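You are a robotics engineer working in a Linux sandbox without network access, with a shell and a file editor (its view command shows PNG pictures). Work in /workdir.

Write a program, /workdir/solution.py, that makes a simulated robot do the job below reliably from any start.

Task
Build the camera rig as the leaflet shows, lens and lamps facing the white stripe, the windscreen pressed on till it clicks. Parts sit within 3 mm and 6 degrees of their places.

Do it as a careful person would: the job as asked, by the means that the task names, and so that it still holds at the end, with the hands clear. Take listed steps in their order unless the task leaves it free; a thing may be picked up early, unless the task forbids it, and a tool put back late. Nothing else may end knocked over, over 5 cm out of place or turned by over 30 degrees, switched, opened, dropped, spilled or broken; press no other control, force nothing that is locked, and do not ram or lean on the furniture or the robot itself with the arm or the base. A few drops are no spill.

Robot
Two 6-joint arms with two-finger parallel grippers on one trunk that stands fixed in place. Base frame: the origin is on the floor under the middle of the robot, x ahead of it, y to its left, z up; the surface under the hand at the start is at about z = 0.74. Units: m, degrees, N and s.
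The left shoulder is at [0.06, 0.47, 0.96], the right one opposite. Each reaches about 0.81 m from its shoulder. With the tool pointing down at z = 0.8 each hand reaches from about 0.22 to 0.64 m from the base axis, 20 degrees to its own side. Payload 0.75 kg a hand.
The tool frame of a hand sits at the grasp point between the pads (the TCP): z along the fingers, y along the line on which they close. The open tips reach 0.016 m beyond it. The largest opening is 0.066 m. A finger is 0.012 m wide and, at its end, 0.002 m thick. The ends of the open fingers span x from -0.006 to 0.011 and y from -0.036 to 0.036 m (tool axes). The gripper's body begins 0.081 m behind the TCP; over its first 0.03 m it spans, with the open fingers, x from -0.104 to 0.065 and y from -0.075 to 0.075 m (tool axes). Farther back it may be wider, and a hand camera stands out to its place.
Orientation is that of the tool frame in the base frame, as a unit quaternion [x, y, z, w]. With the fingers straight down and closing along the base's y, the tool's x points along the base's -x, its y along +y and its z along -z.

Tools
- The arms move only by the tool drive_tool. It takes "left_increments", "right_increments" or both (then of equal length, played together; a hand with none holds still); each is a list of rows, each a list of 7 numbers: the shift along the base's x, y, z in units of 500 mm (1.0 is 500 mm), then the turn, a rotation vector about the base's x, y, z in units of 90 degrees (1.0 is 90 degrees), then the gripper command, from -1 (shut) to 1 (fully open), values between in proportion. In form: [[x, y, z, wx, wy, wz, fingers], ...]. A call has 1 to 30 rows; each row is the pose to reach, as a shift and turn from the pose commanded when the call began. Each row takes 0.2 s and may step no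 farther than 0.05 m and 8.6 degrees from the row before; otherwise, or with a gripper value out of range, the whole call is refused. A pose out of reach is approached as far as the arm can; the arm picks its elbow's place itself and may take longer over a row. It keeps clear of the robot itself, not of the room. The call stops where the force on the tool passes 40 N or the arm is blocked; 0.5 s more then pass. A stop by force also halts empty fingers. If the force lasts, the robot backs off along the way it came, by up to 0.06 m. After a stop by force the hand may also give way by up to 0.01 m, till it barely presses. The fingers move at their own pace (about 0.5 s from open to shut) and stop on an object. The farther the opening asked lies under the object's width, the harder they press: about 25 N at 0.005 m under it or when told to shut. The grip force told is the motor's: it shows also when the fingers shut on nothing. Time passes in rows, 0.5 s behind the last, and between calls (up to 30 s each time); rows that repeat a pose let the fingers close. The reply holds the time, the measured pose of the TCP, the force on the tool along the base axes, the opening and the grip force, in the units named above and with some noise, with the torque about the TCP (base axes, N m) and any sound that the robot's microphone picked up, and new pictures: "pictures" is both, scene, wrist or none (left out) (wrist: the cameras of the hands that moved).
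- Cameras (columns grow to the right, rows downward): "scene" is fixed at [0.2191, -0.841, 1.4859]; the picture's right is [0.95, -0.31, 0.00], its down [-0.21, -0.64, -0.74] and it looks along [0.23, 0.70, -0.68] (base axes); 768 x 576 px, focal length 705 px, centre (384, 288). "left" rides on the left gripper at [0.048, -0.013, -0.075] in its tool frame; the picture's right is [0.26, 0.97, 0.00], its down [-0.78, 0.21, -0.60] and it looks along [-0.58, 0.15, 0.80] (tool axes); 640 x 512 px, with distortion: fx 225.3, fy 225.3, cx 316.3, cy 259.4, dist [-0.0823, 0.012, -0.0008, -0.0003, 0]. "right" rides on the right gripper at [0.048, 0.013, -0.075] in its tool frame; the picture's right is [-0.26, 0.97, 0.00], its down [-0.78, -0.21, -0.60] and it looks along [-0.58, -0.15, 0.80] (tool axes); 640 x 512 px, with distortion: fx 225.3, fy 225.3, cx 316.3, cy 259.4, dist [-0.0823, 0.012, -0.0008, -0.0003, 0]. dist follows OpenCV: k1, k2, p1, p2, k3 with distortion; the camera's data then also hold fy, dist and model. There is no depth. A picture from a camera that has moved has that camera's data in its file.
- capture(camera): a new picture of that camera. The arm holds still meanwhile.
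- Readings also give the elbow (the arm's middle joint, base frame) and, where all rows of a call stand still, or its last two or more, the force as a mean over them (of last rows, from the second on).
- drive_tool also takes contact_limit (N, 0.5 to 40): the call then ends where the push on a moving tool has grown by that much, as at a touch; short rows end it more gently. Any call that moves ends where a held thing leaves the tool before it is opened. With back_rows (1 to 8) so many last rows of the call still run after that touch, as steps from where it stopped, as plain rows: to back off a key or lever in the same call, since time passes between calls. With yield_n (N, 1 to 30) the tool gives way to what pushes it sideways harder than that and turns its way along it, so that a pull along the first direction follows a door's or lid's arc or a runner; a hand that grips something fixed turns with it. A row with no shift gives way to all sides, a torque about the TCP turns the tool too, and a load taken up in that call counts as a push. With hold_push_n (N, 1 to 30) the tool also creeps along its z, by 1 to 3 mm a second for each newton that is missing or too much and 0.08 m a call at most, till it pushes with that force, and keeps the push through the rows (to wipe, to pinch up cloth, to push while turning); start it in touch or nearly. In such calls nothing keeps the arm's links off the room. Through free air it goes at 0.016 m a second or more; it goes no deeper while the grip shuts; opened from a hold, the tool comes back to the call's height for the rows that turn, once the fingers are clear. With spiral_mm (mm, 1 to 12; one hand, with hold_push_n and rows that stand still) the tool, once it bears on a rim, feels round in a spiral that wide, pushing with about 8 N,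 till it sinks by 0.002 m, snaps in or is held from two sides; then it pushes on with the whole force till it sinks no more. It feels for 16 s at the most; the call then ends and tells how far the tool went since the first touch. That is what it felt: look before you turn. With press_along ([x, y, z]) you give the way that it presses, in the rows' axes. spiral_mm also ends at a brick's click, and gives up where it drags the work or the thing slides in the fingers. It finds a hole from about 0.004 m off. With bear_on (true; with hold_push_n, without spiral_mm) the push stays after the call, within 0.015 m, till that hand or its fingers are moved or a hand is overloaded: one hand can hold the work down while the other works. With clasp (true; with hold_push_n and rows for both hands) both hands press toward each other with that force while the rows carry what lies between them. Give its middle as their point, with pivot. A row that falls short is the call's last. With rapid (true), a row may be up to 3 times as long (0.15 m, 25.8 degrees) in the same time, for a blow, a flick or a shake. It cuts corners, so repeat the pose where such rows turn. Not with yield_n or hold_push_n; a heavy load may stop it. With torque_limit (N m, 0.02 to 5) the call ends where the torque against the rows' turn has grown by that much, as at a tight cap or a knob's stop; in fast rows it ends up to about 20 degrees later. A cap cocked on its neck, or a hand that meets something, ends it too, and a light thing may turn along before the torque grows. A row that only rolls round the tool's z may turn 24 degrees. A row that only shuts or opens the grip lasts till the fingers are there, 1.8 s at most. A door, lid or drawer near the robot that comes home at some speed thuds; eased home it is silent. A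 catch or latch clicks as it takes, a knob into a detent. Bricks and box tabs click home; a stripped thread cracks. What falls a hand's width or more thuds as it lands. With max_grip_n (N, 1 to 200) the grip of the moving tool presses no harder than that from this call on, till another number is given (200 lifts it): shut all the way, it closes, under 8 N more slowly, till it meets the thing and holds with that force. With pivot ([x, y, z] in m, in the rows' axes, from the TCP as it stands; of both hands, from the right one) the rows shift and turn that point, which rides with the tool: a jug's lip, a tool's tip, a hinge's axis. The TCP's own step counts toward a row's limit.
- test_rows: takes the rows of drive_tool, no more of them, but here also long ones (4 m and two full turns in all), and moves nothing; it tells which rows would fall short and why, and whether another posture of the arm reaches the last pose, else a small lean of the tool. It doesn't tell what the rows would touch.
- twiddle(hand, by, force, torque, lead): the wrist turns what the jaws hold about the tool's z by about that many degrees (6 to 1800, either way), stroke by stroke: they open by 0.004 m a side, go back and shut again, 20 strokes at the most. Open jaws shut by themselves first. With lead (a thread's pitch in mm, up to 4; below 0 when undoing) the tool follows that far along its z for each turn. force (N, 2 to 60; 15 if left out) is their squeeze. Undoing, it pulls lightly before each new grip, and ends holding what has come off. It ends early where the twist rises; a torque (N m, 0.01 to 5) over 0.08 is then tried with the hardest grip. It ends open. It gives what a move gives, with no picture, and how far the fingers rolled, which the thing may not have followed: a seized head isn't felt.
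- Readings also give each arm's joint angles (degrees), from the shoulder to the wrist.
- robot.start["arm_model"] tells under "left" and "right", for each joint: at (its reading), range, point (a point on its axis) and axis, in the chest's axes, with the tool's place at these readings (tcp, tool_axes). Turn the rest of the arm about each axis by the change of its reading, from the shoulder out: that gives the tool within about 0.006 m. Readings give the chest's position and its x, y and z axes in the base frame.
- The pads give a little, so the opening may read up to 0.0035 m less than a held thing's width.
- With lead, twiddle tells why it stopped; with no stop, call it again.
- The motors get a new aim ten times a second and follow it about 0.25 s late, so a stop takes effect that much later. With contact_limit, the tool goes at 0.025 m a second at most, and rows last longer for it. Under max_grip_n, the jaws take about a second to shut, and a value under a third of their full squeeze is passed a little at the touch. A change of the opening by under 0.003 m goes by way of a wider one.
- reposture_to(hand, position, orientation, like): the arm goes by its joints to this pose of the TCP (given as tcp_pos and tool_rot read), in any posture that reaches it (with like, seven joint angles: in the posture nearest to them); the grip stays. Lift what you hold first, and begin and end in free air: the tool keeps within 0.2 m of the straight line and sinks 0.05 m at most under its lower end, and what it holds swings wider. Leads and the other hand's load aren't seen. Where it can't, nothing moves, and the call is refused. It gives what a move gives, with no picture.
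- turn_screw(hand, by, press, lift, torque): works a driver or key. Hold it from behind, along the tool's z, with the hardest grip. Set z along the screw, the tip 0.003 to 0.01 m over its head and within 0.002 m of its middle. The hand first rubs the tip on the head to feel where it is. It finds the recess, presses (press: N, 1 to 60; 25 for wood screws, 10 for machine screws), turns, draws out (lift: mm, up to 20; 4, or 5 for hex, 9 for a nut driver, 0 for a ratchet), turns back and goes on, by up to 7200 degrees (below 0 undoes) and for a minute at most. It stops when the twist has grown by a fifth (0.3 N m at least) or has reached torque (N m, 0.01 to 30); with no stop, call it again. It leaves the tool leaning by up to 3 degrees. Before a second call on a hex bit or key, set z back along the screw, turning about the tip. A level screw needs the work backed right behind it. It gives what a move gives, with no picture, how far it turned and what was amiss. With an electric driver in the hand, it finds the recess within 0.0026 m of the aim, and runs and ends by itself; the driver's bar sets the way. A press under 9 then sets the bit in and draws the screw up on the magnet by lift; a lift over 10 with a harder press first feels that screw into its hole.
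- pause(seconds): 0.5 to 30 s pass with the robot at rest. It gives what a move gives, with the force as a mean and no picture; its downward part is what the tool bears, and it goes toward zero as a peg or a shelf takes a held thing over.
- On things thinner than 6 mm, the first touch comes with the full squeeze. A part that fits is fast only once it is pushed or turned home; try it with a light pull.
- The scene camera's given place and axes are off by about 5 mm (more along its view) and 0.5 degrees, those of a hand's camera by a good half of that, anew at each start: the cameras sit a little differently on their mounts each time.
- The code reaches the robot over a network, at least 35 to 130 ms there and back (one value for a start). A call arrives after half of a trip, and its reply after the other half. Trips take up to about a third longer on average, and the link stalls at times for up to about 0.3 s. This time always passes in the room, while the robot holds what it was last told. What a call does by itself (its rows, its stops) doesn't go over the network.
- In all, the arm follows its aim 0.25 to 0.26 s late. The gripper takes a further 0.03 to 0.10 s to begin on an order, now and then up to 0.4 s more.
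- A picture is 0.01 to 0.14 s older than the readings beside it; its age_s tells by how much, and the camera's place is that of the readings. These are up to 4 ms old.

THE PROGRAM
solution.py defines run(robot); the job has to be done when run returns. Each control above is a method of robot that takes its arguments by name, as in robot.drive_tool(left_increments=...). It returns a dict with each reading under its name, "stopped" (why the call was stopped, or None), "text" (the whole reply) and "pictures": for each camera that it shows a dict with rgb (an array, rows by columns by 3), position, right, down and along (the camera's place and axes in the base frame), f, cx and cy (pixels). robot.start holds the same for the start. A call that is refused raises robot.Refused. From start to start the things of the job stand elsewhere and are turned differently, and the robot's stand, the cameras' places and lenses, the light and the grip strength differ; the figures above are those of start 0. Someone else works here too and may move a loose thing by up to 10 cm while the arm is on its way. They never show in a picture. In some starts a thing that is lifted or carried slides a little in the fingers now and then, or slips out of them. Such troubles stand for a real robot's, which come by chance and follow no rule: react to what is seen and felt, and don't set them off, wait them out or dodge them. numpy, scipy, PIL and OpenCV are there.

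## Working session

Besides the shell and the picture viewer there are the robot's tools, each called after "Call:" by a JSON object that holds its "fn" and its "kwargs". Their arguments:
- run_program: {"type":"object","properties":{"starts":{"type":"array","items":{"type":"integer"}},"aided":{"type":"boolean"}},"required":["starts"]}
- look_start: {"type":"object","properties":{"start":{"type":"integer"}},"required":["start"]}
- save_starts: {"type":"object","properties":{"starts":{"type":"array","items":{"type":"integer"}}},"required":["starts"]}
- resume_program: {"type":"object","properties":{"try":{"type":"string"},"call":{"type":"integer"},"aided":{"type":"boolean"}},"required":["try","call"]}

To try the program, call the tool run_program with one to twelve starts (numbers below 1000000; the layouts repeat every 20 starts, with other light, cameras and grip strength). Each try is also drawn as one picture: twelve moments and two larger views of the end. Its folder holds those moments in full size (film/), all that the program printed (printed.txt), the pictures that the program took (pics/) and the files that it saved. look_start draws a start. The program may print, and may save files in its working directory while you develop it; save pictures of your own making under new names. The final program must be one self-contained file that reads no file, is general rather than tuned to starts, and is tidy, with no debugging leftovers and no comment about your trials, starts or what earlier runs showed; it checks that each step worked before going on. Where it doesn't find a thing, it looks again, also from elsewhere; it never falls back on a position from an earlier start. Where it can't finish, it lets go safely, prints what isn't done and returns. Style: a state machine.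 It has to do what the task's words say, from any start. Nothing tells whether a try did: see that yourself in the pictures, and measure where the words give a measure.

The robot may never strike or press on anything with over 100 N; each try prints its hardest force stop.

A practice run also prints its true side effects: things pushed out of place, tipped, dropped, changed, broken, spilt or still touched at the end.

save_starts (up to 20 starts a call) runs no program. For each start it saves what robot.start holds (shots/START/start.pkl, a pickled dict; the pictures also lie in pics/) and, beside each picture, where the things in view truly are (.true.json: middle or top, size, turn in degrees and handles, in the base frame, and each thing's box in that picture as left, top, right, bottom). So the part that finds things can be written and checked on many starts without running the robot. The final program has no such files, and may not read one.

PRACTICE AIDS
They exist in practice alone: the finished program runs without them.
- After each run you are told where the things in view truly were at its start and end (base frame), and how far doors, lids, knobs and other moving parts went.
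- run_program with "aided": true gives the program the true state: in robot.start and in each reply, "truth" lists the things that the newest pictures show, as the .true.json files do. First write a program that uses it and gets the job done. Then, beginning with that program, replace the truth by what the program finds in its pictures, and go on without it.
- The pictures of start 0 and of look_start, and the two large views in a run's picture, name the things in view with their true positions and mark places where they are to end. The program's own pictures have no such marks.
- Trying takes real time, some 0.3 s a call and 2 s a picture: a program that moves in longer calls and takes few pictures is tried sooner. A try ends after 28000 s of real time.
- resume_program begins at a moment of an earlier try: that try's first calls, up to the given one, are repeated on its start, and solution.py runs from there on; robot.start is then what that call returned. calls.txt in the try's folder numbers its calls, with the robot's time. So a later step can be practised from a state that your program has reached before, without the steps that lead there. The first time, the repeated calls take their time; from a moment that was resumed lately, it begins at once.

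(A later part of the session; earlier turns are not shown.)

```bash
cd /workdir && cat src/c_view.py src/e_world.py
```

```text
# ---------------------------------------------------------------- pictures

BINS = 12           # directions of edges that are told apart
PIXEL_SIGMA = 0.45
GOOD_FIT = 0.45     # share of a thing's edges that must be met in a picture
SURE_FIT = 0.62     # the share that is asked for where a thing may lie in any way
NO_FIT = 0.3        # under this share, a thing in plain sight isn't where it was


def bin_of(normal):
    return np.round(np.arctan2(normal[..., 1], normal[..., 0]) / np.pi * BINS).astype(int) % BINS


def across(tangent):
    return unit(tangent)[..., ::-1] * [-1, 1]


def table_grid(x0, x1, y0, y1, step):
    x, y = np.meshgrid(np.arange(x0, x1, step), np.arange(y0, y1, step), indexing="ij")
    return np.stack([x, y, np.full_like(x, TABLE_Z)], -1)


def grid_around(point, reach, step):
    return table_grid(point[0] - reach, point[0] + reach, point[1] - reach, point[1] + reach, step)


class View:
    """One picture. Points are given in the camera's axes."""

    def __init__(self, picture, camera):
        self.camera, self.rgb = camera, np.ascontiguousarray(picture["rgb"], np.uint8)
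        self.f, self.centre = float(picture["f"]), (float(picture["cx"]), float(picture["cy"]))
        self.dist = [float(k) for k in picture.get("dist", np.zeros(5))]
        self.size = self.rgb.shape[1::-1]
        self.sight = np.pad(np.full(np.subtract(self.size[::-1], 6), 255, np.uint8), 3)     # how far, in cm
        self.explained, self.maps = np.zeros_like(self.sight), {}
        self.shares = {}        # for each thing, the share of its edges that this picture has met

    @property
    @functools.lru_cache(2)
    def image(self):
        """The picture with its grain made alike in light and dark parts."""
        return cv2.GaussianBlur(cv2.LUT(self.rgb, np.sqrt(np.arange(256, dtype=np.float32) + 4) * 16), (0, 0), 0.6)

    def confirms(self, body, needed=GOOD_FIT):
        return self.shares.get(body, 0) >= needed

    def project(self, points):
        depth = np.maximum(points[..., 2], 1 * MM)
        x, y = points[..., 0] / depth, points[..., 1] / depth
        k1, k2, p1, p2 = self.dist[:4]
        r = x * x + y * y
        g = 1 + k1 * r + k2 * r * r + 2 * (p1 * y + p2 * x)
        return np.stack([(x * g + p2 * r) * self.f + self.centre[0], (y * g + p1 * r) * self.f + self.centre[1]], -1)

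    def slopes(self, points):
        """The points' pixels, and how these move with the points."""
        uv = self.project(points[..., None, :] + np.r_[np.zeros((1, 3)), np.eye(3) * 1e-6])
        return uv[..., 0, :], np.swapaxes(uv[..., 1:, :] - uv[..., :1, :], -1, -2) / 1e-6

    def cells(self, uv):
        """Rows and columns of pixels, kept within the picture."""
        return tuple((uv[..., i] + 0.5).clip(0, self.size[i] - 1).astype(np.int32) for i in (1, 0))

    def sees(self, points, uv=None):
        uv = self.project(points) if uv is None else uv
        return (self.sight[self.cells(uv)] > 100 * points[..., 2]) & (points[..., 2] > 20 * MM)

    def hull(self, points, border):
        """The pixels within the convex hull of points."""
        mask = np.zeros_like(self.sight)
        t = np.linspace(0, 0.5, 4)[:, None, None, None]
        points = (points[:, None] * t + points * (1 - t)).reshape(-1, 3)
        points = points[points[:, 2] > np.maximum(4 * MM, 0.3 * norm(points[:, :2]))]
        if len(points):
            hull = cv2.convexHull(self.project(points).clip(-4000, 4000).round().astype(np.int32))
            cv2.fillConvexPoly(mask, hull, 1)
            cv2.polylines(mask, [hull], True, 1, 2 * border + 1)
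        return mask.view(bool)

    def cover(self, points, border, depth=None):
        """Marks the convex hull of points as hiding what lies behind it, or beyond a depth."""
        depth = points[:, 2].min() if depth is None else depth
        np.minimum(self.sight, np.uint8(np.clip(100 * depth, 0, 255)), out=self.sight, where=self.hull(points, border))

    def match(self, uv, normal, reach):
        """Offset along each normal to the nearest clear edge, and its contrast."""
        span = np.ceil(reach) + 1.5
        steps = np.arange(-span, span + 0.1, 0.5)
        line = uv[:, None] + normal[:, None] * steps[:, None]
        grids = ((line + across(normal)[:, None] * side).astype(np.float32) for side in (-1.3, 0, 1.3))
        profile = sum(cv2.remap(self.image, grid, None, cv2.INTER_CUBIC, borderMode=cv2.BORDER_REPLICATE)
                      for grid in grids) / 3
        slope = np.sqrt(((profile[:, 2:] - profile[:, :-2]) ** 2).mean(2))
        before, at, after, steps = slope[:, :-2], slope[:, 1:-1], slope[:, 2:], steps[2:-2]
        merit = ((at >= before) & (at > after)) * np.minimum(at, 30) ** 0.7 * np.exp(-0.5 * (steps / reach / 0.6) ** 2)
        best = np.arange(len(uv)), merit.argmax(1)
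        before, at, after = before[best], at[best], after[best]
        offset = steps[best[1]] + 0.25 * (before - after) / np.minimum(before - 2 * at + after, -1e-6)
        found = merit[best] > 0
        return np.where(found, offset, 0), found * at

    def edges_near(self, slack, bins, rows, columns):
        """How clear an edge of a direction lies within `slack` (1, 3 or 7) pixels of a cell."""
        def smeared(layer, reach):
            layer = cv2.blur(cv2.dilate(layer, np.ones((2 * reach - 1,) * 2)), (reach + 2,) * 2)
            if reach == 1:
                return np.minimum(layer, 127) * 2
            return cv2.resize(layer, None, fx=2 / (reach + 1), fy=2 / (reach + 1), interpolation=cv2.INTER_AREA)

        if slack not in self.maps:
            layers = self.find_edges()
            self.maps.update({reach: np.array([smeared(layer, reach) for layer in layers]) for reach in (1, 3, 7)})
        cell = (slack + 1) // 2
        return self.maps[slack][bins, rows // cell, columns // cell]

    def tone_map(self):
        """For each tone, how well each pixel has it. The bright, plain part of the table is the yardstick."""
        if "tones" not in self.maps:
            rgb = cv2.GaussianBlur(self.rgb.astype(np.float32), (0, 0), 0.8) + 6
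            table = apply(inv(self.camera.place()), table_grid(0.3, 0.7, -0.45, 0.45, 0.01).reshape(-1, 3))
            samples = rgb[self.cells(self.project(table[self.sees(table)]))], rgb[self.sight == 255][::50]
            dim = 0.5 * np.percentile(samples[1].mean(1), 95)
            table, anywhere = (some[(some.mean(1) > dim) & (some.std(1) < 0.15 * some.mean(1))] for some in samples)
            table = table if len(table) > 100 else anywhere
            table = np.median(table[np.argsort(table.sum(1))[int(0.6 * len(table)):]], 0)
            mixing = np.array([[1 / 3, 1 / 3, 1 / 3], [1, 0, -1], [-0.5, 1, -0.5]])
            features = cv2.split(cv2.transform(np.log(rgb / table), mixing))
            self.maps["tones"] = np.array([
                255 * np.min([np.minimum(feature - low, high - feature) / soft + 0.5
                              for feature, (low, high), soft in zip(features, ranges, (0.3, 0.04, 0.04))], 0).clip(0, 1)
                for ranges in TONE_RANGES.values()], np.uint8)
        return self.maps["tones"]

    def find_edges(self):
        gx, gy = (cv2.Sobel(self.image, -1, i, 1 - i, scale=1 / 8) for i in (1, 0))
        xx, yy, xy = (cv2.transform(a * b, np.ones((1, 3)) / 3) for a, b in ((gx, gx), (gy, gy), (gx, gy)))
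        size = np.sqrt(xx + yy)
        clear = ((size - 1) / 5).clip(0, 1) * (size / (cv2.dilate(size, np.ones((3, 3), np.uint8)) + 0.1)) ** 2
        clear = (clear * (self.sight > 0) * 255).astype(np.uint8)
        angle = (cv2.phase(xx - yy, 2 * xy) / (2 * np.pi) * 256).astype(np.uint8)
        tables = np.cos((np.arange(256) / 256 - np.arange(BINS)[:, None] / BINS) * np.pi) ** 12 * 255
        return np.array([cv2.multiply(clear, cv2.LUT(angle, table.astype(np.uint8)), scale=1 / 255)
                         for table in tables])


@dataclass
class Outline:
    """Samples of a thing's edges, placed in a camera's axes, and the point that twists turn them about."""
    points: np.ndarray
    along: np.ndarray
    weights: np.ndarray
    pivot: np.ndarray

    def moved(self, twist):
        R = turn(twist[3:])
        return Outline((self.points - self.pivot) @ R.T + self.pivot + twist[:3], self.along @ R.T,
                       self.weights, self.pivot + twist[:3])

    def flow(self, view):
        """Pixels, the edges' normals there, and how the pixels move with a twist."""
        uv, G = view.slopes(self.points)
        normal = across((G @ self.along[..., None])[..., 0])
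        return uv, normal, np.concatenate([G, np.cross((self.points - self.pivot)[:, None], G)], -1)

    def doubt(self, view, covariance):
        """By how many pixels the edges may be off."""
        _, normal, J = self.flow(view)
        J = (normal[:, None] @ J)[:, 0]
        return np.sqrt(np.percentile(((J @ covariance) * J).sum(1), 80))

    def search(self, view, covariance, rng):
        """The twist that lays the samples on edges, found by drawing from ever narrower clouds."""
        values, vectors = np.linalg.eigh(covariance)
        root = vectors * np.sqrt(values.clip(0))
        doubt = self.doubt(view, covariance)
        some = rng.permutation(len(self.points))[:250]
        few = Outline(self.points[some], self.along[some], np.sqrt(self.weights[some]), self.pivot)
        uv, normal, J = few.flow(view)
        J, bins = (J @ root).reshape(-1, 6).T.astype(np.float32), bin_of(normal)
        best = np.zeros((1, 6))
        for slack, step in [(7, 7)] * 2 * int(doubt > 6) + [(3, 3)] * 2 * int(doubt > 2) + [(1, 1.5), (1, 0.8)]:
            if len(best) == 1:
                draws = rng.normal(size=(int(np.clip(300 * doubt, 600, 4000)), 6)) * 1.3
            else:
                spreading = np.linalg.cholesky(np.linalg.inv(J @ J.T / len(uv) / step ** 2 + 4 * np.eye(6)))
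                draws = np.repeat(best, 25, 0) + rng.normal(size=(25 * len(best), 6)) @ spreading.T * 0.6
            draws = np.r_[best, draws]
            rows, columns = view.cells(uv.astype(np.float32) + (draws.astype(np.float32) @ J).reshape(-1, *uv.shape))
            merit = view.edges_near(slack, bins, rows, columns) @ few.weights / few.weights.sum() / 255
            best = draws[np.argsort(0.004 * (draws ** 2).sum(1) - merit)[:30]]
        return root @ best[0]

    def fit(self, view, covariance, twist, reach):
        """Draws the samples onto the edges. Gives the twist, its information and pull, and the share that fits."""
        for reach in (reach, (reach + 1.5) / 2, 1.5):
            uv, normal, J = self.moved(twist).flow(view)
            J = (normal[:, None] @ J)[:, 0]
            offset, contrast = view.match(uv, normal, reach)
            step = np.zeros(6)
            for _ in range(4):
                inlier = 1 / (1 + ((offset - J @ step) / (0.25 + reach / 3)) ** 2) ** 2
                weighted = J.T * (inlier * ((contrast - 1.5) / 5).clip(0, 1) * self.weights / PIXEL_SIGMA ** 2)
                information, pull = weighted @ J, weighted @ offset
                step = np.linalg.solve(np.eye(6) + covariance @ information,
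                                       covariance @ (pull + information @ twist)) - twist
            twist = twist + step
        met = ((contrast - 1.5) / 2.5).clip(0, 1) / (1 + (offset - J @ step) ** 2)
        return twist, information, pull - information @ step, np.average(met, weights=np.sqrt(self.weights))

    def model_error(self, view):
        """Covariance of the twist that small faults of the model and of the edges' look may feign."""
        distance, ray = norm(self.pivot), unit(self.pivot)
        blur = 0.12 * MM + 0.15 * distance / view.f
        angle = blur / (norm(self.points - self.points.mean(0)).mean() + 1 * MM)
        error = np.diag(np.repeat([blur, angle], 3) ** 2)
        error[:3, :3] += np.outer(ray, ray) * (0.5 * angle * distance) ** 2
        return error


# ---------------------------------------------------------------- the room, kept up to date from pictures

HOLDING_FINGERS = 1     # how far a view sees, in cm, where its own hand's fingers hold something


def tool_reading(reply, hand):
    return pose(Rotation.from_quat(reply[hand + "_tool_rot"]).as_matrix(), reply[hand + "_tcp_pos"])


def joint_reading(reply, hand, chain):
    """The joint angles, sharpened by the finer reading of the tool's place."""
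    q = np.delete(reply[hand + "_joint angles"], 2) * DEG
    weights = 1 / spread(0.1, 0.1)
    J, miss = chain.jacobian(q) * weights[:, None], gap(tool_reading(reply, hand), chain.forward(q)) * weights
    return q + np.linalg.solve(J.T @ J + np.eye(6) / (0.06 * DEG) ** 2, J.T @ miss)


def camera_pose(picture):
    axes = np.array([picture["right"], picture["down"], picture["along"]]).T
    return pose(Rotation.from_matrix(axes).as_matrix(), picture["position"])


class World:
    """The hands, the cameras and the things, as far as they are known."""

    def __init__(self, start):
        self.belief, self.bodies, self.rng = Belief(), [], np.random.default_rng(0)
        self.hands, self.openings, self.missed = {}, {}, set()
        self.botched = []       # kind, tool and width of each grasp in which a part couldn't be seated
        self.cameras = {"scene": self.belief.add(Frame(camera_pose(start["pictures"]["scene"])), spread(7, 0.6))}
        for name, sign in zip(HANDS, (-1, 1)):
            chain = Chain(np.add(start["chest position"], start["arm_model"][name]["point"][1]), sign)
            hand = self.hands[name] = self.belief.add(Hand(chain, joint_reading(start, name, chain)), Hand.SIGMA)
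            mount = inv(chain.forward(hand.q)) @ camera_pose(start["pictures"][name])
            self.cameras[name] = self.belief.add(Frame(mount, hand), spread(2.5, 0.35))
        self.read(start)

    def read(self, reply):
        for name, hand in self.hands.items():
            self.belief.move_hand(hand, joint_reading(reply, name, hand.chain))
            self.openings[name] = reply[name + "_width"]

    def add(self, kind, T, sigma, parent=None):
        self.bodies.append(self.belief.add(Body(kind, T, parent), sigma))
        return self.bodies[-1]

    def remove(self, body):
        """Forgets a thing and all that stands on it."""
        for other in [other for other in self.bodies if other is body or other.rides_on(body)]:
            self.bodies.remove(other)
            self.belief.remove(other)
            self.missed.discard(other)

    def lacking(self, *kinds):
        """How many things of these kinds, or of all, have no known place."""
        counts = {kind: STOCK[kind] - len(self.of_kind(kind)) for kind in kinds or STOCK}
        return {kind: count for kind, count in counts.items() if count > 0}

    def of_kind(self, kind):
        return [body for body in self.bodies if body.kind == kind]

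    def view(self, name, picture, calibrate=False):
        """The picture of a camera, with the robot's own parts marked."""
        view = View(picture, self.cameras[name])
        if calibrate and name in HANDS:
            self.sight_fingers(view, name)
        to_camera = inv(view.camera.place())
        cube = box_corners(np.array([[-0.8] * 3, [0.8] * 3]))
        for other, hand in self.hands.items():
            tool, holding = to_camera @ hand.place(), any(body.parent is hand for body in self.bodies)
            for hull in FINGER_HULLS:
                for finger in on_fingers(hull, self.openings[other]):
                    view.cover(apply(tool, finger), 4, holding * HOLDING_FINGERS / 100 if other == name else None)
            elbow, wrist = hand.chain.frames(hand.q)[:2]
            links = [(hand.chain.shoulder - 0.15 * UP, hand.chain.shoulder, 0.1), (hand.chain.shoulder, elbow, 0.06)]
            if other == name:
                view.sight[int(0.92 * view.size[1]):] = 0
            else:
                links.append((elbow, wrist, 0.05))
                for sphere in HAND_SPHERES:
                    view.cover(apply(tool, sphere[:3] + cube * (sphere[3] + 8 * MM)), 2)
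            for a, b, radius in links:
                view.cover(apply(to_camera, np.r_[a + cube * radius, b + cube * radius]), 2)
        return view

    def sight_fingers(self, view, name):
        """Learns from the fingers' edges how the camera sits on its hand."""
        edges = on_fingers(FINGER_EDGES * MM, self.openings[name]).reshape(-1, 2, 3)
        along = edges[:, 1] - edges[:, 0]
        points = (edges[:, None, 0] + along[:, None] * np.linspace(0.15, 0.85, 12)[:, None]).reshape(-1, 3)
        T = inv(view.camera.T)
        points, along = apply(T, points), np.repeat(unit(along), 12, 0) @ T[:3, :3].T
        self.align(view, self.hands[name], Outline(points, along, np.full(len(points), 0.2), points.mean(0)),
                   spread(0.6, 0.8), 0.6)
        view.maps.clear()

    def hidden(self, eye, points, but=()):
        """Whether other things stand between the eye and the points."""
        hidden, middle = np.zeros(len(points), bool), points.mean(0)
        sight, size = middle - eye, norm(points - middle).max()
        for body in self.bodies:
            offset = body.middle() - eye
            nearest = np.clip(offset @ sight / (sight @ sight), 0, 1)
            if body not in but and norm(offset - sight * nearest) < body.shape.radius + size * nearest:
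                T = inv(body.place())
                hidden |= body.shape.hides(apply(T, eye), apply(T, points))
        return hidden

    def in_sight(self, view, points, but=()):
        """Whether the view shows points of a thing; a thing in the hand also shows in front of the fingers."""
        camera = view.camera.place()
        local = apply(inv(camera), points)
        shown = view.sees(local)
        for name, hand in self.hands.items():
            if view.camera.parent is hand and any(body.parent is hand for body in but):
                line = apply(view.camera.T, np.r_[np.zeros((1, 3)), local])
                lines = line * BOTH_FINGERS[:, None] - [0, self.openings[name] / 2, 0]
                shown |= view.sight[view.cells(view.project(local))] == HOLDING_FINGERS
                shown &= ~np.any([FINGER.hides(line[0], line[1:], 0) for line in lines], 0)
        if shown.any():
            shown[shown] = ~self.hidden(camera[:3, 3], points[shown], but)
        return shown

    def outline(self, view, shape, place, but=()):
        """The edges of a shape at a place that the view should show, or None if they are too few."""
        T = inv(view.camera.place()) @ place
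        corners = apply(T, np.r_[shape.edges[:, 0], shape.ridges[:, 0], shape.spots])
        if not view.sight[view.cells(view.project(corners))].any() and norm(T[:3, 3]) > 2 * shape.radius:
            return None
        points, along, weights = shape.edge_samples(inv(T)[:3, 3], 3.5 / view.f)
        keep = self.in_sight(view, apply(place, points), but)
        if keep.sum() < 12:
            return None
        points = apply(T, points[keep])
        return Outline(points, along[keep] @ T[:3, :3].T, weights[keep], points.mean(0))

    def trial(self, view, shape, place, sigma, but=(), about=None):
        """The share of a shape's edges met at its best place near a given one, and that place. Nothing is taken in.

        How far it may lie off is given about its middle in the camera's axes, or about another pose.
        """
        outline = self.outline(view, shape, place, but)
        if outline is None:
            return 0.0, place
        centre = view.camera.place() @ pose(p=outline.pivot)
        about = np.eye(4) if about is None else inv(centre) @ about
        root = lever(about[:3, :3], about[:3, 3]) * sigma
        twist, _, _, share = outline.fit(view, root @ root.T, outline.search(view, root @ root.T, self.rng), 3)
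        return share, centre @ nudge(np.eye(4), twist) @ inv(centre) @ place

    def align(self, view, frame, outline, floor=np.zeros(6), needed=GOOD_FIT, expected=None):
        """Fits an outline that rides on the frame and, if enough of it is met, takes that in. Gives the share met."""
        centre = pose(p=outline.pivot)
        anchor = inv(frame.place()) @ view.camera.place() @ centre
        error = outline.model_error(view) + np.diag(floor ** 2)
        covariance = self.belief.covariance(frame, view.camera, (frame.place() @ anchor)[:3, 3]) + error
        near = covariance if expected is None else np.diag(expected ** 2)
        doubt = outline.doubt(view, near)
        starts = [np.zeros(6)] + ([outline.search(view, near, self.rng)] if doubt > 1.3 else [])
        twist, information, pull, share = max(
            (outline.fit(view, covariance, start, np.clip(2 * doubt, 2, 3)) for start in starts),
            key=lambda fit: fit[3] - 0.006 * fit[0] @ np.linalg.solve(covariance, fit[0]))
        if share >= needed:
            def linearise():
                place = frame.place() @ anchor
                return (gap(nudge(centre, twist), inv(view.camera.place()) @ place),
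                        self.belief.relative(frame, view.camera, place[:3, 3]))

            cap = np.linalg.inv(np.eye(6) + information @ error)
            self.belief.update(linearise, cap @ information, cap @ pull)
        return share

    def colourless(self, view, body):
        """Whether a brightly coloured thing is near and in plain sight, yet the view shows none of its colour."""
        shape, T = body.shape, inv(view.camera.place()) @ body.place()
        some = np.flatnonzero(np.isin(shape.tones, BRIGHT_TONES) & ~shape.hides(inv(T)[:3, 3], shape.spots, 1.2 * MM))
        if len(some) < 5 or norm(T[:3, 3]) > 0.36:
            return False
        some = some[self.in_sight(view, apply(body.place(), shape.spots[some]), [body])]
        if len(some) < 5:
            return False
        tone = cv2.dilate(view.tone_map()[shape.tones[some[0]]], np.ones((5, 5)))
        return tone[view.cells(view.project(apply(T, shape.spots[some])))].mean() < 0.08 * 255

    def track(self, view, body, expected=None):
        """The share of the body's edges that the view confirms, or None if it isn't in sight."""
        outline = self.outline(view, body.shape, body.place(), [body])
        if outline is not None:
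            view.shares[body] = self.align(view, body, outline, expected=expected) * (not self.colourless(view, body))
            if view.confirms(body):
                self.missed.discard(body)
            elif view.shares[body] < NO_FIT and len(outline.points) >= 40 and body.kind != "leaflet":
                self.missed.add(body)
        return view.shares.get(body)

    def observe(self, view, doubtful=()):
        """Takes in a picture: all things as one if the camera's place is unsure, then each by itself."""
        bodies = [body for body in self.bodies if not view.confirms(body)]
        outlines = {body: self.outline(view, body.shape, body.place(), [body]) for body in bodies}
        seen = sorted((body for body in bodies if outlines[body]), key=lambda body: -len(outlines[body].points))
        still = [body for body in seen if body not in doubtful and not body.rides_on(view.camera.parent)]
        if len(still) > 1 and len(bodies) == len(self.bodies):
            points, along, weights = (np.concatenate([getattr(outlines[body], field) for body in still])
                                      for field in ("points", "along", "weights"))
            everything = Outline(points, along, weights, points.mean(0))
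            middle = apply(view.camera.place(), everything.pivot)
            if everything.doubt(view, self.belief.covariance(still[0], view.camera, middle)) > 1.3:
                self.align(view, still[0], everything, spread(1.0, 0.4), 0.38)
        for body in still + [body for body in seen if body not in still]:
            self.track(view, body)
```

```bash
cd /workdir && cp solution.py final_024.py && md5sum solution.py
```

```text
02d300a61b68c531317ead3520bb700f  solution.py
```

Call:
{"fn": "run_program", "kwargs": {"starts": [300,301,302,303,304,305,306,307,308,309,310,311]}}

```text
start 300: the program ran to its end; ended at 780 s after 316 calls; force stops 0; side effects: none; picture: runs/025_start300/film.png
truly, at the start (base frame, m): rig base middle [0.538, -0.054, 0.751], turned -88.0 degrees; camera riser middle [0.362, 0.074, 0.758], turned 164.0 degrees; video camera middle [0.385, -0.115, 0.773], turned 69.0 degrees; blue battery middle [0.311, 0.216, 0.764], turned -81.0 degrees; memory drive middle [0.335, -0.299, 0.768], turned -80.0 degrees; microphone holder middle [0.683, -0.336, 0.757], turned -114.0 degrees; pencil microphone middle [0.605, 0.206, 0.772], turned -59.0 degrees; shutter remote middle [0.703, -0.166, 0.768], turned 91.0 degrees; lamp pole middle [0.445, 0.19, 0.788], turned -90.0 degrees; panel lamp middle [0.34, 0.4, 0.777], turned 164.0 degrees; amber filter middle [0.444, 0.28, 0.781], turned -90.0 degrees; blue battery middle [0.645, 0.258, 0.764], turned 87.0 degrees; lamp pole middle [0.405, -0.294, 0.788], turned -80.0 degrees; panel lamp middle [0.486, -0.493, 0.777], turned -176.0 degrees; amber filter middle [0.422, -0.383, 0.781], turned -80.0 degrees; blue battery middle [0.528, -0.323, 0.764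], turned -51.0 degrees
truly, at the end (base frame, m): rig base middle [0.538, -0.054, 0.751], turned -88.0 degrees; camera riser middle [0.538, -0.055, 0.772], turned 92.0 degrees; video camera middle [0.522, -0.055, 0.813], turned -88.0 degrees; blue battery middle [0.548, -0.189, 0.884], turned -88.0 degrees; memory drive middle [0.537, -0.015, 0.846], turned 91.0 degrees; microphone holder middle [0.537, -0.052, 0.853], turned 1.0 degrees; pencil microphone middle [0.537, -0.053, 0.885], turned -35.0 degrees; shutter remote middle [0.511, -0.14, 0.776], turned 92.0 degrees; lamp pole middle [0.534, 0.08, 0.788], turned -88.0 degrees; panel lamp middle [0.534, 0.08, 0.853], turned -88.0 degrees; amber filter middle [0.522, 0.08, 0.877], turned 92.0 degrees; blue battery middle [0.539, 0.08, 0.884], turned 93.0 degrees; lamp pole middle [0.543, -0.189, 0.788], turned -88.0 degrees; panel lamp middle [0.543, -0.189, 0.853], turned -88.0 degrees; amber filter middle [0.531, -0.19, 0.877], turned -88.0 degrees; blue battery middle [0.538, -0.091, 0.84], turned -88.0 degrees
remote: the part has slid in the fingers
left pole: the part has slid in the fingers
The rig is built.

start 301: the program ran to its end; ended at 858 s after 357 calls; force stops 0; side effects: none; picture: runs/025_start301/film.png
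truly, at the start (base frame, m): rig base middle [0.529, -0.022, 0.751], turned 95.0 degrees; camera riser middle [0.299, 0.099, 0.758], turned -165.0 degrees; video camera middle [0.344, -0.01, 0.773], turned -94.0 degrees; blue battery middle [0.257, 0.438, 0.764], turned -39.0 degrees; memory drive middle [0.285, -0.154, 0.768], turned -91.0 degrees; microphone holder middle [0.373, 0.091, 0.757], turned -179.0 degrees; pencil microphone middle [0.428, 0.243, 0.772], turned 138.0 degrees; shutter remote middle [0.47, -0.409, 0.768], turned -15.0 degrees; lamp pole middle [0.395, 0.29, 0.788], turned -90.0 degrees; panel lamp middle [0.609, 0.404, 0.777], turned -80.0 degrees; amber filter middle [0.394, 0.38, 0.781], turned -90.0 degrees; blue battery middle [0.511, 0.297, 0.764], turned -87.0 degrees; lamp pole middle [0.355, -0.163, 0.788], turned -91.0 degrees; panel lamp middle [0.641, -0.347, 0.777], turned 41.0 degrees; amber filter middle [0.355, -0.253, 0.781], turned -91.0 degrees; blue battery middle [0.535, -0.341, 0.764], turned -138.0 degrees
truly, at the end (base frame, m): rig base middle [0.529, -0.022, 0.751], turned 95.0 degrees; camera riser middle [0.529, -0.022, 0.772], turned -86.0 degrees; video camera middle [0.545, -0.021, 0.813], turned 94.0 degrees; blue battery middle [0.512, 0.112, 0.884], turned 94.0 degrees; memory drive middle [0.532, -0.062, 0.846], turned 94.0 degrees; microphone holder middle [0.53, -0.026, 0.853], turned -176.0 degrees; pencil microphone middle [0.529, -0.026, 0.885], turned 32.0 degrees; shutter remote middle [0.552, 0.065, 0.776], turned 95.0 degrees; lamp pole middle [0.518, 0.113, 0.788], turned -85.0 degrees; panel lamp middle [0.518, 0.113, 0.853], turned 94.0 degrees; amber filter middle [0.537, 0.112,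 0.871], turned 94.0 degrees; blue battery middle [0.527, 0.014, 0.84], turned -86.0 degrees; lamp pole middle [0.541, -0.156, 0.788], turned -175.0 degrees; panel lamp middle [0.541, -0.156, 0.853], turned 95.0 degrees; amber filter middle [0.552, -0.155, 0.877], turned -85.0 degrees; blue battery middle [0.537, -0.156, 0.884], turned -85.0 degrees
right filter: the part has slid in the fingers
The rig is built.

start 302: the program ran to its end; ended at 830 s after 338 calls; force stops 0; side effects: none; picture: runs/025_start302/film.png
truly, at the start (base frame, m): rig base middle [0.528, -0.049, 0.751], turned -88.0 degrees; camera riser middle [0.584, 0.226, 0.758], turned -116.0 degrees; video camera middle [0.346, -0.079, 0.773], turned 159.0 degrees; blue battery middle [0.367, 0.007, 0.764], turned 26.0 degrees; memory drive middle [0.345, -0.243, 0.768], turned -104.0 degrees; microphone holder middle [0.574, -0.4, 0.757], turned 26.0 degrees; pencil microphone middle [0.665, 0.148, 0.772], turned -84.0 degrees; shutter remote middle [0.581, -0.336, 0.768], turned -66.0 degrees; lamp pole middle [0.407, 0.137, 0.788], turned -85.0 degrees; panel lamp middle [0.52, 0.187, 0.777], turned -87.0 degrees; amber filter middle [0.397, 0.227, 0.781], turned -85.0 degrees; blue battery middle [0.346, 0.338, 0.764], turned 17.0 degrees; lamp pole middle [0.411, -0.268, 0.788], turned -104.0 degrees; panel lamp middle [0.704, -0.415, 0.777], turned -8.0 degrees; amber filter middle [0.39, -0.356, 0.781], turned -104.0 degrees; blue battery middle [0.665, -0.298, 0.764], turned -56.0 degrees
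truly, at the end (base frame, m): rig base middle [0.528, -0.049, 0.751], turned -88.0 degrees; camera riser middle [0.528, -0.049, 0.772], turned 92.0 degrees; video camera middle [0.513, -0.05, 0.813], turned -87.0 degrees; blue battery middle [0.529, -0.085, 0.84], turned -88.0 degrees; memory drive middle [0.526, -0.009, 0.846], turned -87.0 degrees; microphone holder middle [0.527, -0.046, 0.853], turned -177.0 degrees; pencil microphone middle [0.527, -0.046, 0.885], turned -94.0 degrees; shutter remote middle [0.501, -0.135, 0.776], turned -88.0 degrees; lamp pole middle [0.522, 0.086, 0.788], turned 2.0 degrees; panel lamp middle [0.522, 0.086, 0.853], turned -88.0 degrees; amber filter middle [0.51, 0.085, 0.877], turned 92.0 degrees; blue battery middle [0.527, 0.086, 0.884], turned 92.0 degrees; lamp pole middle [0.533, -0.184, 0.788], turned -178.0 degrees; panel lamp middle [0.533, -0.183, 0.853], turned -88.0 degrees; amber filter middle [0.522, -0.184, 0.877], turned -88.0 degrees; blue battery middle [0.539, -0.183, 0.884], turned -88.0 degrees
The rig is built.

start 303: the program ran to its end; ended at 789 s after 311 calls; force stops 0; side effects: none; picture: runs/025_start303/film.png
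truly, at the start (base frame, m): rig base middle [0.445, -0.056, 0.751], turned -103.0 degrees; camera riser middle [0.269, -0.004, 0.758], turned 102.0 degrees; video camera middle [0.249, -0.166, 0.773], turned -65.0 degrees; blue battery middle [0.523, 0.271, 0.764], turned -136.0 degrees; memory drive middle [0.259, -0.282, 0.768], turned -91.0 degrees; microphone holder middle [0.398, -0.268, 0.757], turned -72.0 degrees; pencil microphone middle [0.535, 0.175, 0.772], turned 120.0 degrees; shutter remote middle [0.422, -0.406, 0.768], turned -26.0 degrees; lamp pole middle [0.313, 0.185, 0.788], turned -97.0 degrees; panel lamp middle [0.283, 0.419, 0.777], turned -11.0 degrees; amber filter middle [0.323, 0.274, 0.781], turned -97.0 degrees; blue battery middle [0.434, 0.272, 0.764], turned -150.0 degrees; lamp pole middle [0.329, -0.291, 0.788], turned -91.0 degrees; panel lamp middle [0.532, -0.312, 0.777], turned -144.0 degrees; amber filter middle [0.329, -0.381, 0.781], turned -91.0 degrees; blue battery middle [0.355, -0.488, 0.764], turned 15.0 degrees
truly, at the end (base frame, m): rig base middle [0.445, -0.056, 0.751], turned -103.0 degrees; camera riser middle [0.445, -0.056, 0.772], turned 77.0 degrees; video camera middle [0.431, -0.053, 0.813], turned -103.0 degrees; blue battery middle [0.48, 0.074, 0.884], turned -102.0 degrees; memory drive middle [0.455, -0.017, 0.846], turned -103.0 degrees; microphone holder middle [0.447, -0.053, 0.853], turned -103.0 degrees; pencil microphone middle [0.447, -0.053, 0.885], turned 136.0 degrees; shutter remote middle [0.397, -0.133, 0.776], turned -103.0 degrees; lamp pole middle [0.475, 0.075, 0.788], turned -103.0 degrees; panel lamp middle [0.475, 0.075, 0.853], turned -102.0 degrees; amber filter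 middle [0.464, 0.078, 0.877], turned -102.0 degrees; blue battery middle [0.419, -0.188, 0.884], turned -103.0 degrees; lamp pole middle [0.414, -0.188, 0.788], turned -13.0 degrees; panel lamp middle [0.414, -0.187, 0.853], turned -103.0 degrees; amber filter middle [0.403, -0.184, 0.877], turned -103.0 degrees; blue battery middle [0.438, -0.091, 0.84], turned 77.0 degrees
right lamp: the part lies the other way round
The rig is built.

start 304: the program ran to its end; ended at 781 s after 291 calls; force stops 0; side effects: none; picture: runs/025_start304/film.png
truly, at the start (base frame, m): rig base middle [0.446, -0.052, 0.751], turned -93.0 degrees; camera riser middle [0.308, 0.082, 0.758], turned -11.0 degrees; video camera middle [0.289, -0.134, 0.773], turned -99.0 degrees; blue battery middle [0.271, -0.005, 0.764], turned -103.0 degrees; memory drive middle [0.352, -0.275, 0.768], turned -91.0 degrees; microphone holder middle [0.584, -0.146, 0.757], turned -112.0 degrees; pencil microphone middle [0.424, 0.457, 0.772], turned 62.0 degrees; shutter remote middle [0.514, -0.352, 0.768], turned 153.0 degrees; lamp pole middle [0.439, 0.218, 0.788], turned -92.0 degrees; panel lamp middle [0.584, 0.004, 0.777], turned -87.0 degrees; amber filter middle [0.441, 0.308, 0.781], turned -92.0 degrees; blue battery middle [0.522, 0.218, 0.764], turned -1.0 degrees; lamp pole middle [0.422, -0.285, 0.788], turned -91.0 degrees; panel lamp middle [0.703, -0.267, 0.777], turned 152.0 degrees; amber filter middle [0.421, -0.375, 0.781], turned -91.0 degrees; blue battery middle [0.287, -0.462, 0.764], turned 79.0 degrees
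truly, at the end (base frame, m): rig base middle [0.446, -0.052, 0.751], turned -93.0 degrees; camera riser middle [0.446, -0.052, 0.772], turned -93.0 degrees; video camera middle [0.431, -0.052, 0.813], turned -93.0 degrees; blue battery middle [0.444, -0.089, 0.84], turned -93.0 degrees; memory drive middle [0.448, -0.013, 0.846], turned 87.0 degrees; microphone holder middle [0.446, -0.05, 0.853], turned -93.0 degrees; pencil microphone middle [0.445, -0.05, 0.885], turned -80.0 degrees; shutter remote middle [0.411, -0.136, 0.776], turned 87.0 degrees; lamp pole middle [0.452, 0.082, 0.788], turned -93.0 degrees; panel lamp middle [0.452, 0.082, 0.853], turned -93.0 degrees; amber filter middle [0.44, 0.083, 0.877], turned -93.0 degrees; blue battery middle [0.457, 0.082, 0.884], turned -93.0 degrees; lamp pole middle [0.439, -0.187, 0.788], turned -93.0 degrees; panel lamp middle [0.438, -0.187, 0.853], turned -94.0 degrees; amber filter middle [0.426, -0.187, 0.877], turned -94.0 degrees; blue battery middle [0.443, -0.188, 0.884], turned 86.0 degrees
The rig is built.

start 305: the program ran to its end; ended at 856 s after 335 calls; force stops 0; side effects: none; picture: runs/025_start305/film.png
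truly, at the start (base frame, m): rig base middle [0.429, 0.051, 0.751], turned 90.0 degrees; camera riser middle [0.368, 0.386, 0.758], turned -86.0 degrees; video camera middle [0.254, 0.061, 0.773], turned -6.0 degrees; blue battery middle [0.445, 0.29, 0.764], turned -127.0 degrees; memory drive middle [0.271, -0.229, 0.768], turned -88.0 degrees; microphone holder middle [0.534, 0.125, 0.757], turned -45.0 degrees; pencil microphone middle [0.424, 0.412, 0.772], turned -52.0 degrees; shutter remote middle [0.43, -0.161, 0.768], turned 75.0 degrees; lamp pole middle [0.29, 0.273, 0.788], turned -88.0 degrees; panel lamp middle [0.558, 0.297, 0.777], turned -35.0 degrees; amber filter middle [0.285, 0.363, 0.781], turned -88.0 degrees; blue battery middle [0.215, 0.147, 0.764], turned -81.0 degrees; lamp pole middle [0.342, -0.235, 0.788], turned -88.0 degrees; panel lamp middle [0.542, -0.078, 0.777], turned -89.0 degrees; amber filter middle [0.346, -0.324, 0.781], turned -88.0 degrees; blue battery middle [0.259, -0.047, 0.764], turned -66.0 degrees
truly, at the end (base frame, m): rig base middle [0.429, 0.051, 0.751], turned 90.0 degrees; camera riser middle [0.429, 0.051, 0.772], turned -90.0 degrees; video camera middle [0.445, 0.051, 0.813], turned 90.0 degrees; blue battery middle [0.43, 0.087, 0.84], turned -90.0 degrees; memory drive middle [0.43, 0.011, 0.846], turned 90.0 degrees; microphone holder middle [0.43, 0.048, 0.853], turned -90.0 degrees; pencil microphone middle [0.43, 0.047, 0.885], turned -45.0 degrees; shutter remote middle [0.459, 0.136, 0.776], turned -90.0 degrees; lamp pole middle [0.429, 0.186, 0.788], turned 0.0 degrees; panel lamp middle [0.429, -0.084, 0.853], turned 90.0 degrees; amber filter middle [0.44, 0.186, 0.877], turned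 89.0 degrees; blue battery middle [0.424, 0.186, 0.884], turned -91.0 degrees; lamp pole middle [0.429, -0.084, 0.788], turned 0.0 degrees; panel lamp middle [0.429, 0.186, 0.853], turned 89.0 degrees; amber filter middle [0.44, -0.083, 0.877], turned -90.0 degrees; blue battery middle [0.424, -0.083, 0.884], turned -90.0 degrees
left lamp: the part lies the other way round
The rig is built.

start 306: the program ran to its end; ended at 748 s after 294 calls; force stops 0; side effects: none; picture: runs/025_start306/film.png
truly, at the start (base frame, m): rig base middle [0.506, 0.005, 0.751], turned -83.0 degrees; camera riser middle [0.341, 0.121, 0.758], turned 59.0 degrees; video camera middle [0.308, -0.045, 0.773], turned -159.0 degrees; blue battery middle [0.514, 0.449, 0.764], turned 176.0 degrees; memory drive middle [0.286, -0.209, 0.768], turned -97.0 degrees; microphone holder middle [0.237, -0.141, 0.757], turned 7.0 degrees; pencil microphone middle [0.254, 0.157, 0.772], turned -80.0 degrees; shutter remote middle [0.702, -0.293, 0.768], turned -142.0 degrees; lamp pole middle [0.395, 0.246, 0.788], turned -86.0 degrees; panel lamp middle [0.564, 0.288, 0.777], turned 162.0 degrees; amber filter middle [0.387, 0.335, 0.781], turned -86.0 degrees; blue battery middle [0.464, 0.334, 0.764], turned -28.0 degrees; lamp pole middle [0.355, -0.225, 0.788], turned -97.0 degrees; panel lamp middle [0.467, -0.282, 0.777], turned -5.0 degrees; amber filter middle [0.345, -0.314, 0.781], turned -97.0 degrees; blue battery middle [0.481, -0.342, 0.764], turned -61.0 degrees
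truly, at the end (base frame, m): rig base middle [0.506, 0.005, 0.751], turned -83.0 degrees; camera riser middle [0.506, 0.006, 0.772], turned -83.0 degrees; video camera middle [0.491, 0.003, 0.813], turned -81.0 degrees; blue battery middle [0.495, 0.14, 0.884], turned 96.0 degrees; memory drive middle [0.5, 0.045, 0.846], turned 98.0 degrees; microphone holder middle [0.505, 0.008, 0.853], turned -82.0 degrees; pencil microphone middle [0.505, 0.008, 0.885], turned 42.0 degrees; shutter remote middle [0.486, -0.083, 0.776], turned -83.0 degrees; lamp pole middle [0.49, 0.139, 0.788], turned -83.0 degrees; panel lamp middle [0.49, 0.14, 0.853], turned -84.0 degrees; amber filter middle [0.478, 0.138, 0.877], turned -84.0 degrees; blue battery middle [0.527, -0.128, 0.884], turned -83.0 degrees; lamp pole middle [0.522, -0.129, 0.788], turned -173.0 degrees; panel lamp middle [0.522, -0.129, 0.853], turned -83.0 degrees; amber filter middle [0.511, -0.13, 0.877], turned -83.0 degrees; blue battery middle [0.511, -0.031, 0.84], turned -81.0 degrees
The rig is built.

start 307: the program ran to its end; ended at 799 s after 311 calls; force stops 0; side effects: none; picture: runs/025_start307/film.png
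truly, at the start (base frame, m): rig base middle [0.47, 0.05, 0.751], turned -90.0 degrees; camera riser middle [0.255, 0.04, 0.758], turned 101.0 degrees; video camera middle [0.341, 0.157, 0.773], turned -73.0 degrees; blue battery middle [0.572, 0.321, 0.764], turned 64.0 degrees; memory drive middle [0.264, -0.063, 0.768], turned -92.0 degrees; microphone holder middle [0.332, -0.272, 0.757], turned 123.0 degrees; pencil microphone middle [0.548, 0.265, 0.772], turned 24.0 degrees; shutter remote middle [0.538, -0.366, 0.768], turned 41.0 degrees; lamp pole middle [0.357, 0.314, 0.788], turned -82.0 degrees; panel lamp middle [0.622, 0.208, 0.777], turned 75.0 degrees; amber filter middle [0.343, 0.403, 0.781], turned -82.0 degrees; blue battery middle [0.523, 0.343, 0.764], turned -127.0 degrees; lamp pole middle [0.334, -0.074, 0.788], turned -92.0 degrees; panel lamp middle [0.599, 0.043, 0.777], turned -161.0 degrees; amber filter middle [0.332, -0.164, 0.781], turned -92.0 degrees; blue battery middle [0.373, -0.326, 0.764], turned -99.0 degrees
truly, at the end (base frame, m): rig base middle [0.47, 0.05, 0.751], turned -90.0 degrees; camera riser middle [0.47, 0.05, 0.772], turned 90.0 degrees; video camera middle [0.454, 0.049, 0.813], turned -90.0 degrees; blue battery middle [0.475, 0.186, 0.884], turned 90.0 degrees; memory drive middle [0.47, 0.089, 0.846], turned -90.0 degrees; microphone holder middle [0.47, 0.052, 0.853], turned 90.0 degrees; pencil microphone middle [0.47, 0.052, 0.885], turned -4.0 degrees; shutter remote middle [0.44, -0.035, 0.776], turned 90.0 degrees; lamp pole middle [0.47, 0.185, 0.788], turned -90.0 degrees; panel lamp middle [0.47, 0.185, 0.853], turned -90.0 degrees; amber filter middle [0.459, 0.185, 0.877], turned -90.0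 degrees; blue battery middle [0.47, 0.014, 0.84], turned 90.0 degrees; lamp pole middle [0.47, -0.085, 0.788], turned 179.0 degrees; panel lamp middle [0.47, -0.085, 0.853], turned -91.0 degrees; amber filter middle [0.458, -0.084, 0.877], turned -91.0 degrees; blue battery middle [0.475, -0.085, 0.884], turned -90.0 degrees
The rig is built.

start 308: the program ran to its end; ended at 816 s after 331 calls; force stops 0; side effects: none; picture: runs/025_start308/film.png
truly, at the start (base frame, m): rig base middle [0.47, 0.15, 0.751], turned -90.0 degrees; camera riser middle [0.309, 0.219, 0.758], turned -110.0 degrees; video camera middle [0.315, 0.064, 0.773], turned 30.0 degrees; blue battery middle [0.351, 0.326, 0.764], turned -67.0 degrees; memory drive middle [0.305, -0.114, 0.768], turned -103.0 degrees; microphone holder middle [0.426, -0.314, 0.757], turned -164.0 degrees; pencil microphone middle [0.508, 0.472, 0.772], turned -76.0 degrees; shutter remote middle [0.709, -0.198, 0.768], turned 154.0 degrees; lamp pole middle [0.374, 0.402, 0.788], turned -89.0 degrees; panel lamp middle [0.583, 0.413, 0.777], turned 26.0 degrees; amber filter middle [0.371, 0.492, 0.781], turned -89.0 degrees; blue battery middle [0.234, 0.308, 0.764], turned 106.0 degrees; lamp pole middle [0.371, -0.138, 0.788], turned -103.0 degrees; panel lamp middle [0.585, -0.007, 0.777], turned -178.0 degrees; amber filter middle [0.352, -0.226, 0.781], turned -103.0 degrees; blue battery middle [0.253, -0.04, 0.764], turned -54.0 degrees
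truly, at the end (base frame, m): rig base middle [0.47, 0.15, 0.751], turned -90.0 degrees; camera riser middle [0.47, 0.15, 0.772], turned -90.0 degrees; video camera middle [0.456, 0.15, 0.813], turned -90.0 degrees; blue battery middle [0.471, 0.114, 0.84], turned -90.0 degrees; memory drive middle [0.471, 0.19, 0.846], turned -90.0 degrees; microphone holder middle [0.471, 0.153, 0.853], turned -180.0 degrees; pencil microphone middle [0.471, 0.153, 0.885], turned -128.0 degrees; shutter remote middle [0.44, 0.065, 0.776], turned 91.0 degrees; lamp pole middle [0.47, 0.285, 0.788], turned 0.0 degrees; panel lamp middle [0.47, 0.285, 0.853], turned -89.0 degrees; amber filter middle [0.459, 0.284, 0.877], turned -89.0 degrees; blue battery middle [0.475, 0.015, 0.884], turned -89.0 degrees; lamp pole middle [0.47, 0.015, 0.788], turned 0.0 degrees; panel lamp middle [0.47, 0.015, 0.853], turned -89.0 degrees; amber filter middle [0.458, 0.015, 0.877], turned -89.0 degrees; blue battery middle [0.476, 0.284, 0.884], turned -89.0 degrees
The rig is built.

start 309: the program ran to its end; ended at 786 s after 331 calls; force stops 0; side effects: none; picture: runs/025_start309/film.png
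truly, at the start (base frame, m): rig base middle [0.482, 0.005, 0.751], turned -90.0 degrees; camera riser middle [0.335, 0.195, 0.758], turned -97.0 degrees; video camera middle [0.28, -0.029, 0.773], turned -84.0 degrees; blue battery middle [0.249, 0.166, 0.764], turned -148.0 degrees; memory drive middle [0.339, -0.235, 0.768], turned -88.0 degrees; microphone holder middle [0.249, -0.42, 0.757], turned 4.0 degrees; pencil microphone middle [0.534, 0.362, 0.772], turned -29.0 degrees; shutter remote middle [0.257, -0.248, 0.768], turned -13.0 degrees; lamp pole middle [0.44, 0.294, 0.788], turned -89.0 degrees; panel lamp middle [0.554, 0.245, 0.777], turned -63.0 degrees; amber filter middle [0.438, 0.384, 0.781], turned -89.0 degrees; blue battery middle [0.4, 0.215, 0.764], turned -80.0 degrees; lamp pole middle [0.41, -0.241, 0.788], turned -88.0 degrees; panel lamp middle [0.553, -0.322, 0.777], turned 82.0 degrees; amber filter middle [0.414, -0.331, 0.781], turned -88.0 degrees; blue battery middle [0.381, -0.452, 0.764], turned 59.0 degrees
truly, at the end (base frame, m): rig base middle [0.482, 0.005, 0.751], turned -90.0 degrees; camera riser middle [0.482, 0.004, 0.772], turned 91.0 degrees; video camera middle [0.467, 0.004, 0.813], turned -89.0 degrees; blue battery middle [0.488, -0.13, 0.884], turned 90.0 degrees; memory drive middle [0.481, 0.044, 0.846], turned 91.0 degrees; microphone holder middle [0.482, 0.007, 0.853], turned -89.0 degrees; pencil microphone middle [0.482, 0.007, 0.885], turned -16.0 degrees; shutter remote middle [0.452, -0.08, 0.776], turned -90.0 degrees; lamp pole middle [0.482, 0.139, 0.788], turned -90.0 degrees; panel lamp middle [0.482, 0.139, 0.853], turned -89.0 degrees; amber filter middle [0.471, 0.139, 0.877],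 turned -89.0 degrees; blue battery middle [0.487, 0.14, 0.884], turned -88.0 degrees; lamp pole middle [0.483, -0.13, 0.788], turned -90.0 degrees; panel lamp middle [0.483, -0.13, 0.853], turned -90.0 degrees; amber filter middle [0.471, -0.131, 0.877], turned -90.0 degrees; blue battery middle [0.483, -0.032, 0.84], turned -89.0 degrees
The rig is built.

start 310: the program ran to its end; ended at 1071 s after 422 calls; force stops 0; side effects: none; picture: runs/025_start310/film.png
truly, at the start (base frame, m): rig base middle [0.52, 0.1, 0.751], turned -90.0 degrees; camera riser middle [0.405, 0.171, 0.758], turned -130.0 degrees; video camera middle [0.383, -0.007, 0.773], turned -65.0 degrees; blue battery middle [0.603, 0.381, 0.764], turned -69.0 degrees; memory drive middle [0.416, -0.154, 0.768], turned -102.0 degrees; microphone holder middle [0.317, -0.256, 0.757], turned -65.0 degrees; pencil microphone middle [0.331, 0.093, 0.772], turned -104.0 degrees; shutter remote middle [0.633, -0.281, 0.768], turned -115.0 degrees; lamp pole middle [0.479, 0.379, 0.788], turned -87.0 degrees; panel lamp middle [0.659, 0.213, 0.777], turned -98.0 degrees; amber filter middle [0.472, 0.469, 0.781], turned -87.0 degrees; blue battery middle [0.388, 0.275, 0.764], turned 118.0 degrees; lamp pole middle [0.483, -0.177, 0.788], turned -102.0 degrees; panel lamp middle [0.587, -0.145, 0.777], turned 99.0 degrees; amber filter middle [0.465, -0.265, 0.781], turned -102.0 degrees; blue battery middle [0.298, -0.185, 0.764], turned 61.0 degrees
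truly, at the end (base frame, m): rig base middle [0.52, 0.1, 0.751], turned -90.0 degrees; camera riser middle [0.52, 0.1, 0.772], turned -90.0 degrees; video camera middle [0.504, 0.1, 0.813], turned -89.0 degrees; blue battery middle [0.52, 0.065, 0.84], turned -89.0 degrees; memory drive middle [0.519, 0.141, 0.846], turned -89.0 degrees; microphone holder middle [0.519, 0.104, 0.853], turned -179.0 degrees; pencil microphone middle [0.519, 0.104, 0.885], turned -50.0 degrees; shutter remote middle [0.49, 0.015, 0.776], turned -90.0 degrees; lamp pole middle [0.52, 0.235, 0.788], turned -90.0 degrees; panel lamp middle [0.52, -0.035, 0.853], turned -91.0 degrees; amber filter middle [0.509, 0.235, 0.877], turned -90.0 degrees; blue battery middle [0.525, 0.234, 0.884], turned 90.0 degrees; lamp pole middle [0.52, -0.035, 0.788], turned 180.0 degrees; panel lamp middle [0.52, 0.235, 0.853], turned -90.0 degrees; amber filter middle [0.508, -0.036, 0.877], turned -91.0 degrees; blue battery middle [0.525, -0.035, 0.884], turned -91.0 degrees
left lamp: stopped in row 8 (left hand): the held thing left the tool; the commanded pose is now the measured one
right lamp: the part lies the other way round
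The rig is built.

start 311: the program ran to its end; ended at 939 s after 345 calls; force stops 0; side effects: none; picture: runs/025_start311/film.png
truly, at the start (base frame, m): rig base middle [0.459, -0.049, 0.751], turned -90.0 degrees; camera riser middle [0.304, 0.031, 0.758], turned 96.0 degrees; video camera middle [0.281, -0.106, 0.773], turned -100.0 degrees; blue battery middle [0.347, 0.096, 0.764], turned -142.0 degrees; memory drive middle [0.341, -0.277, 0.768], turned -87.0 degrees; microphone holder middle [0.379, -0.465, 0.757], turned 169.0 degrees; pencil microphone middle [0.364, -0.053, 0.772], turned -18.0 degrees; shutter remote middle [0.537, -0.26, 0.768], turned 175.0 degrees; lamp pole middle [0.445, 0.239, 0.788], turned -90.0 degrees; panel lamp middle [0.577, 0.157, 0.777], turned -180.0 degrees; amber filter middle [0.445, 0.329, 0.781], turned -90.0 degrees; blue battery middle [0.262, 0.157, 0.764], turned -112.0 degrees; lamp pole middle [0.412, -0.281, 0.788], turned -87.0 degrees; panel lamp middle [0.504, -0.332, 0.777], turned 114.0 degrees; amber filter middle [0.417, -0.371, 0.781], turned -87.0 degrees; blue battery middle [0.355, -0.121, 0.764], turned 110.0 degrees
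truly, at the end (base frame, m): rig base middle [0.459, -0.049, 0.751], turned -90.0 degrees; camera riser middle [0.459, -0.049, 0.772], turned 90.0 degrees; video camera middle [0.444, -0.05, 0.813], turned -90.0 degrees; blue battery middle [0.463, 0.085, 0.884], turned -89.0 degrees; memory drive middle [0.459, -0.009, 0.846], turned -90.0 degrees; microphone holder middle [0.459, -0.046, 0.853], turned -180.0 degrees; pencil microphone middle [0.459, -0.046, 0.885], turned -14.0 degrees; shutter remote middle [0.43, -0.134, 0.776], turned 90.0 degrees; lamp pole middle [0.458, 0.086, 0.788], turned -90.0 degrees; panel lamp middle [0.46, -0.184, 0.853], turned -89.0 degrees; amber filter middle [0.446, 0.086, 0.877], turned -89.0 degrees; blue battery middle [0.465, -0.184, 0.884], turned -89.0 degrees; lamp pole middle [0.46, -0.184, 0.788], turned -90.0 degrees; panel lamp middle [0.458, 0.085, 0.853], turned -89.0 degrees; amber filter middle [0.448, -0.184, 0.877], turned -89.0 degrees; blue battery middle [0.458, -0.086, 0.84], turned 90.0 degrees
riser: the part has slid in the fingers
The rig is built.
```

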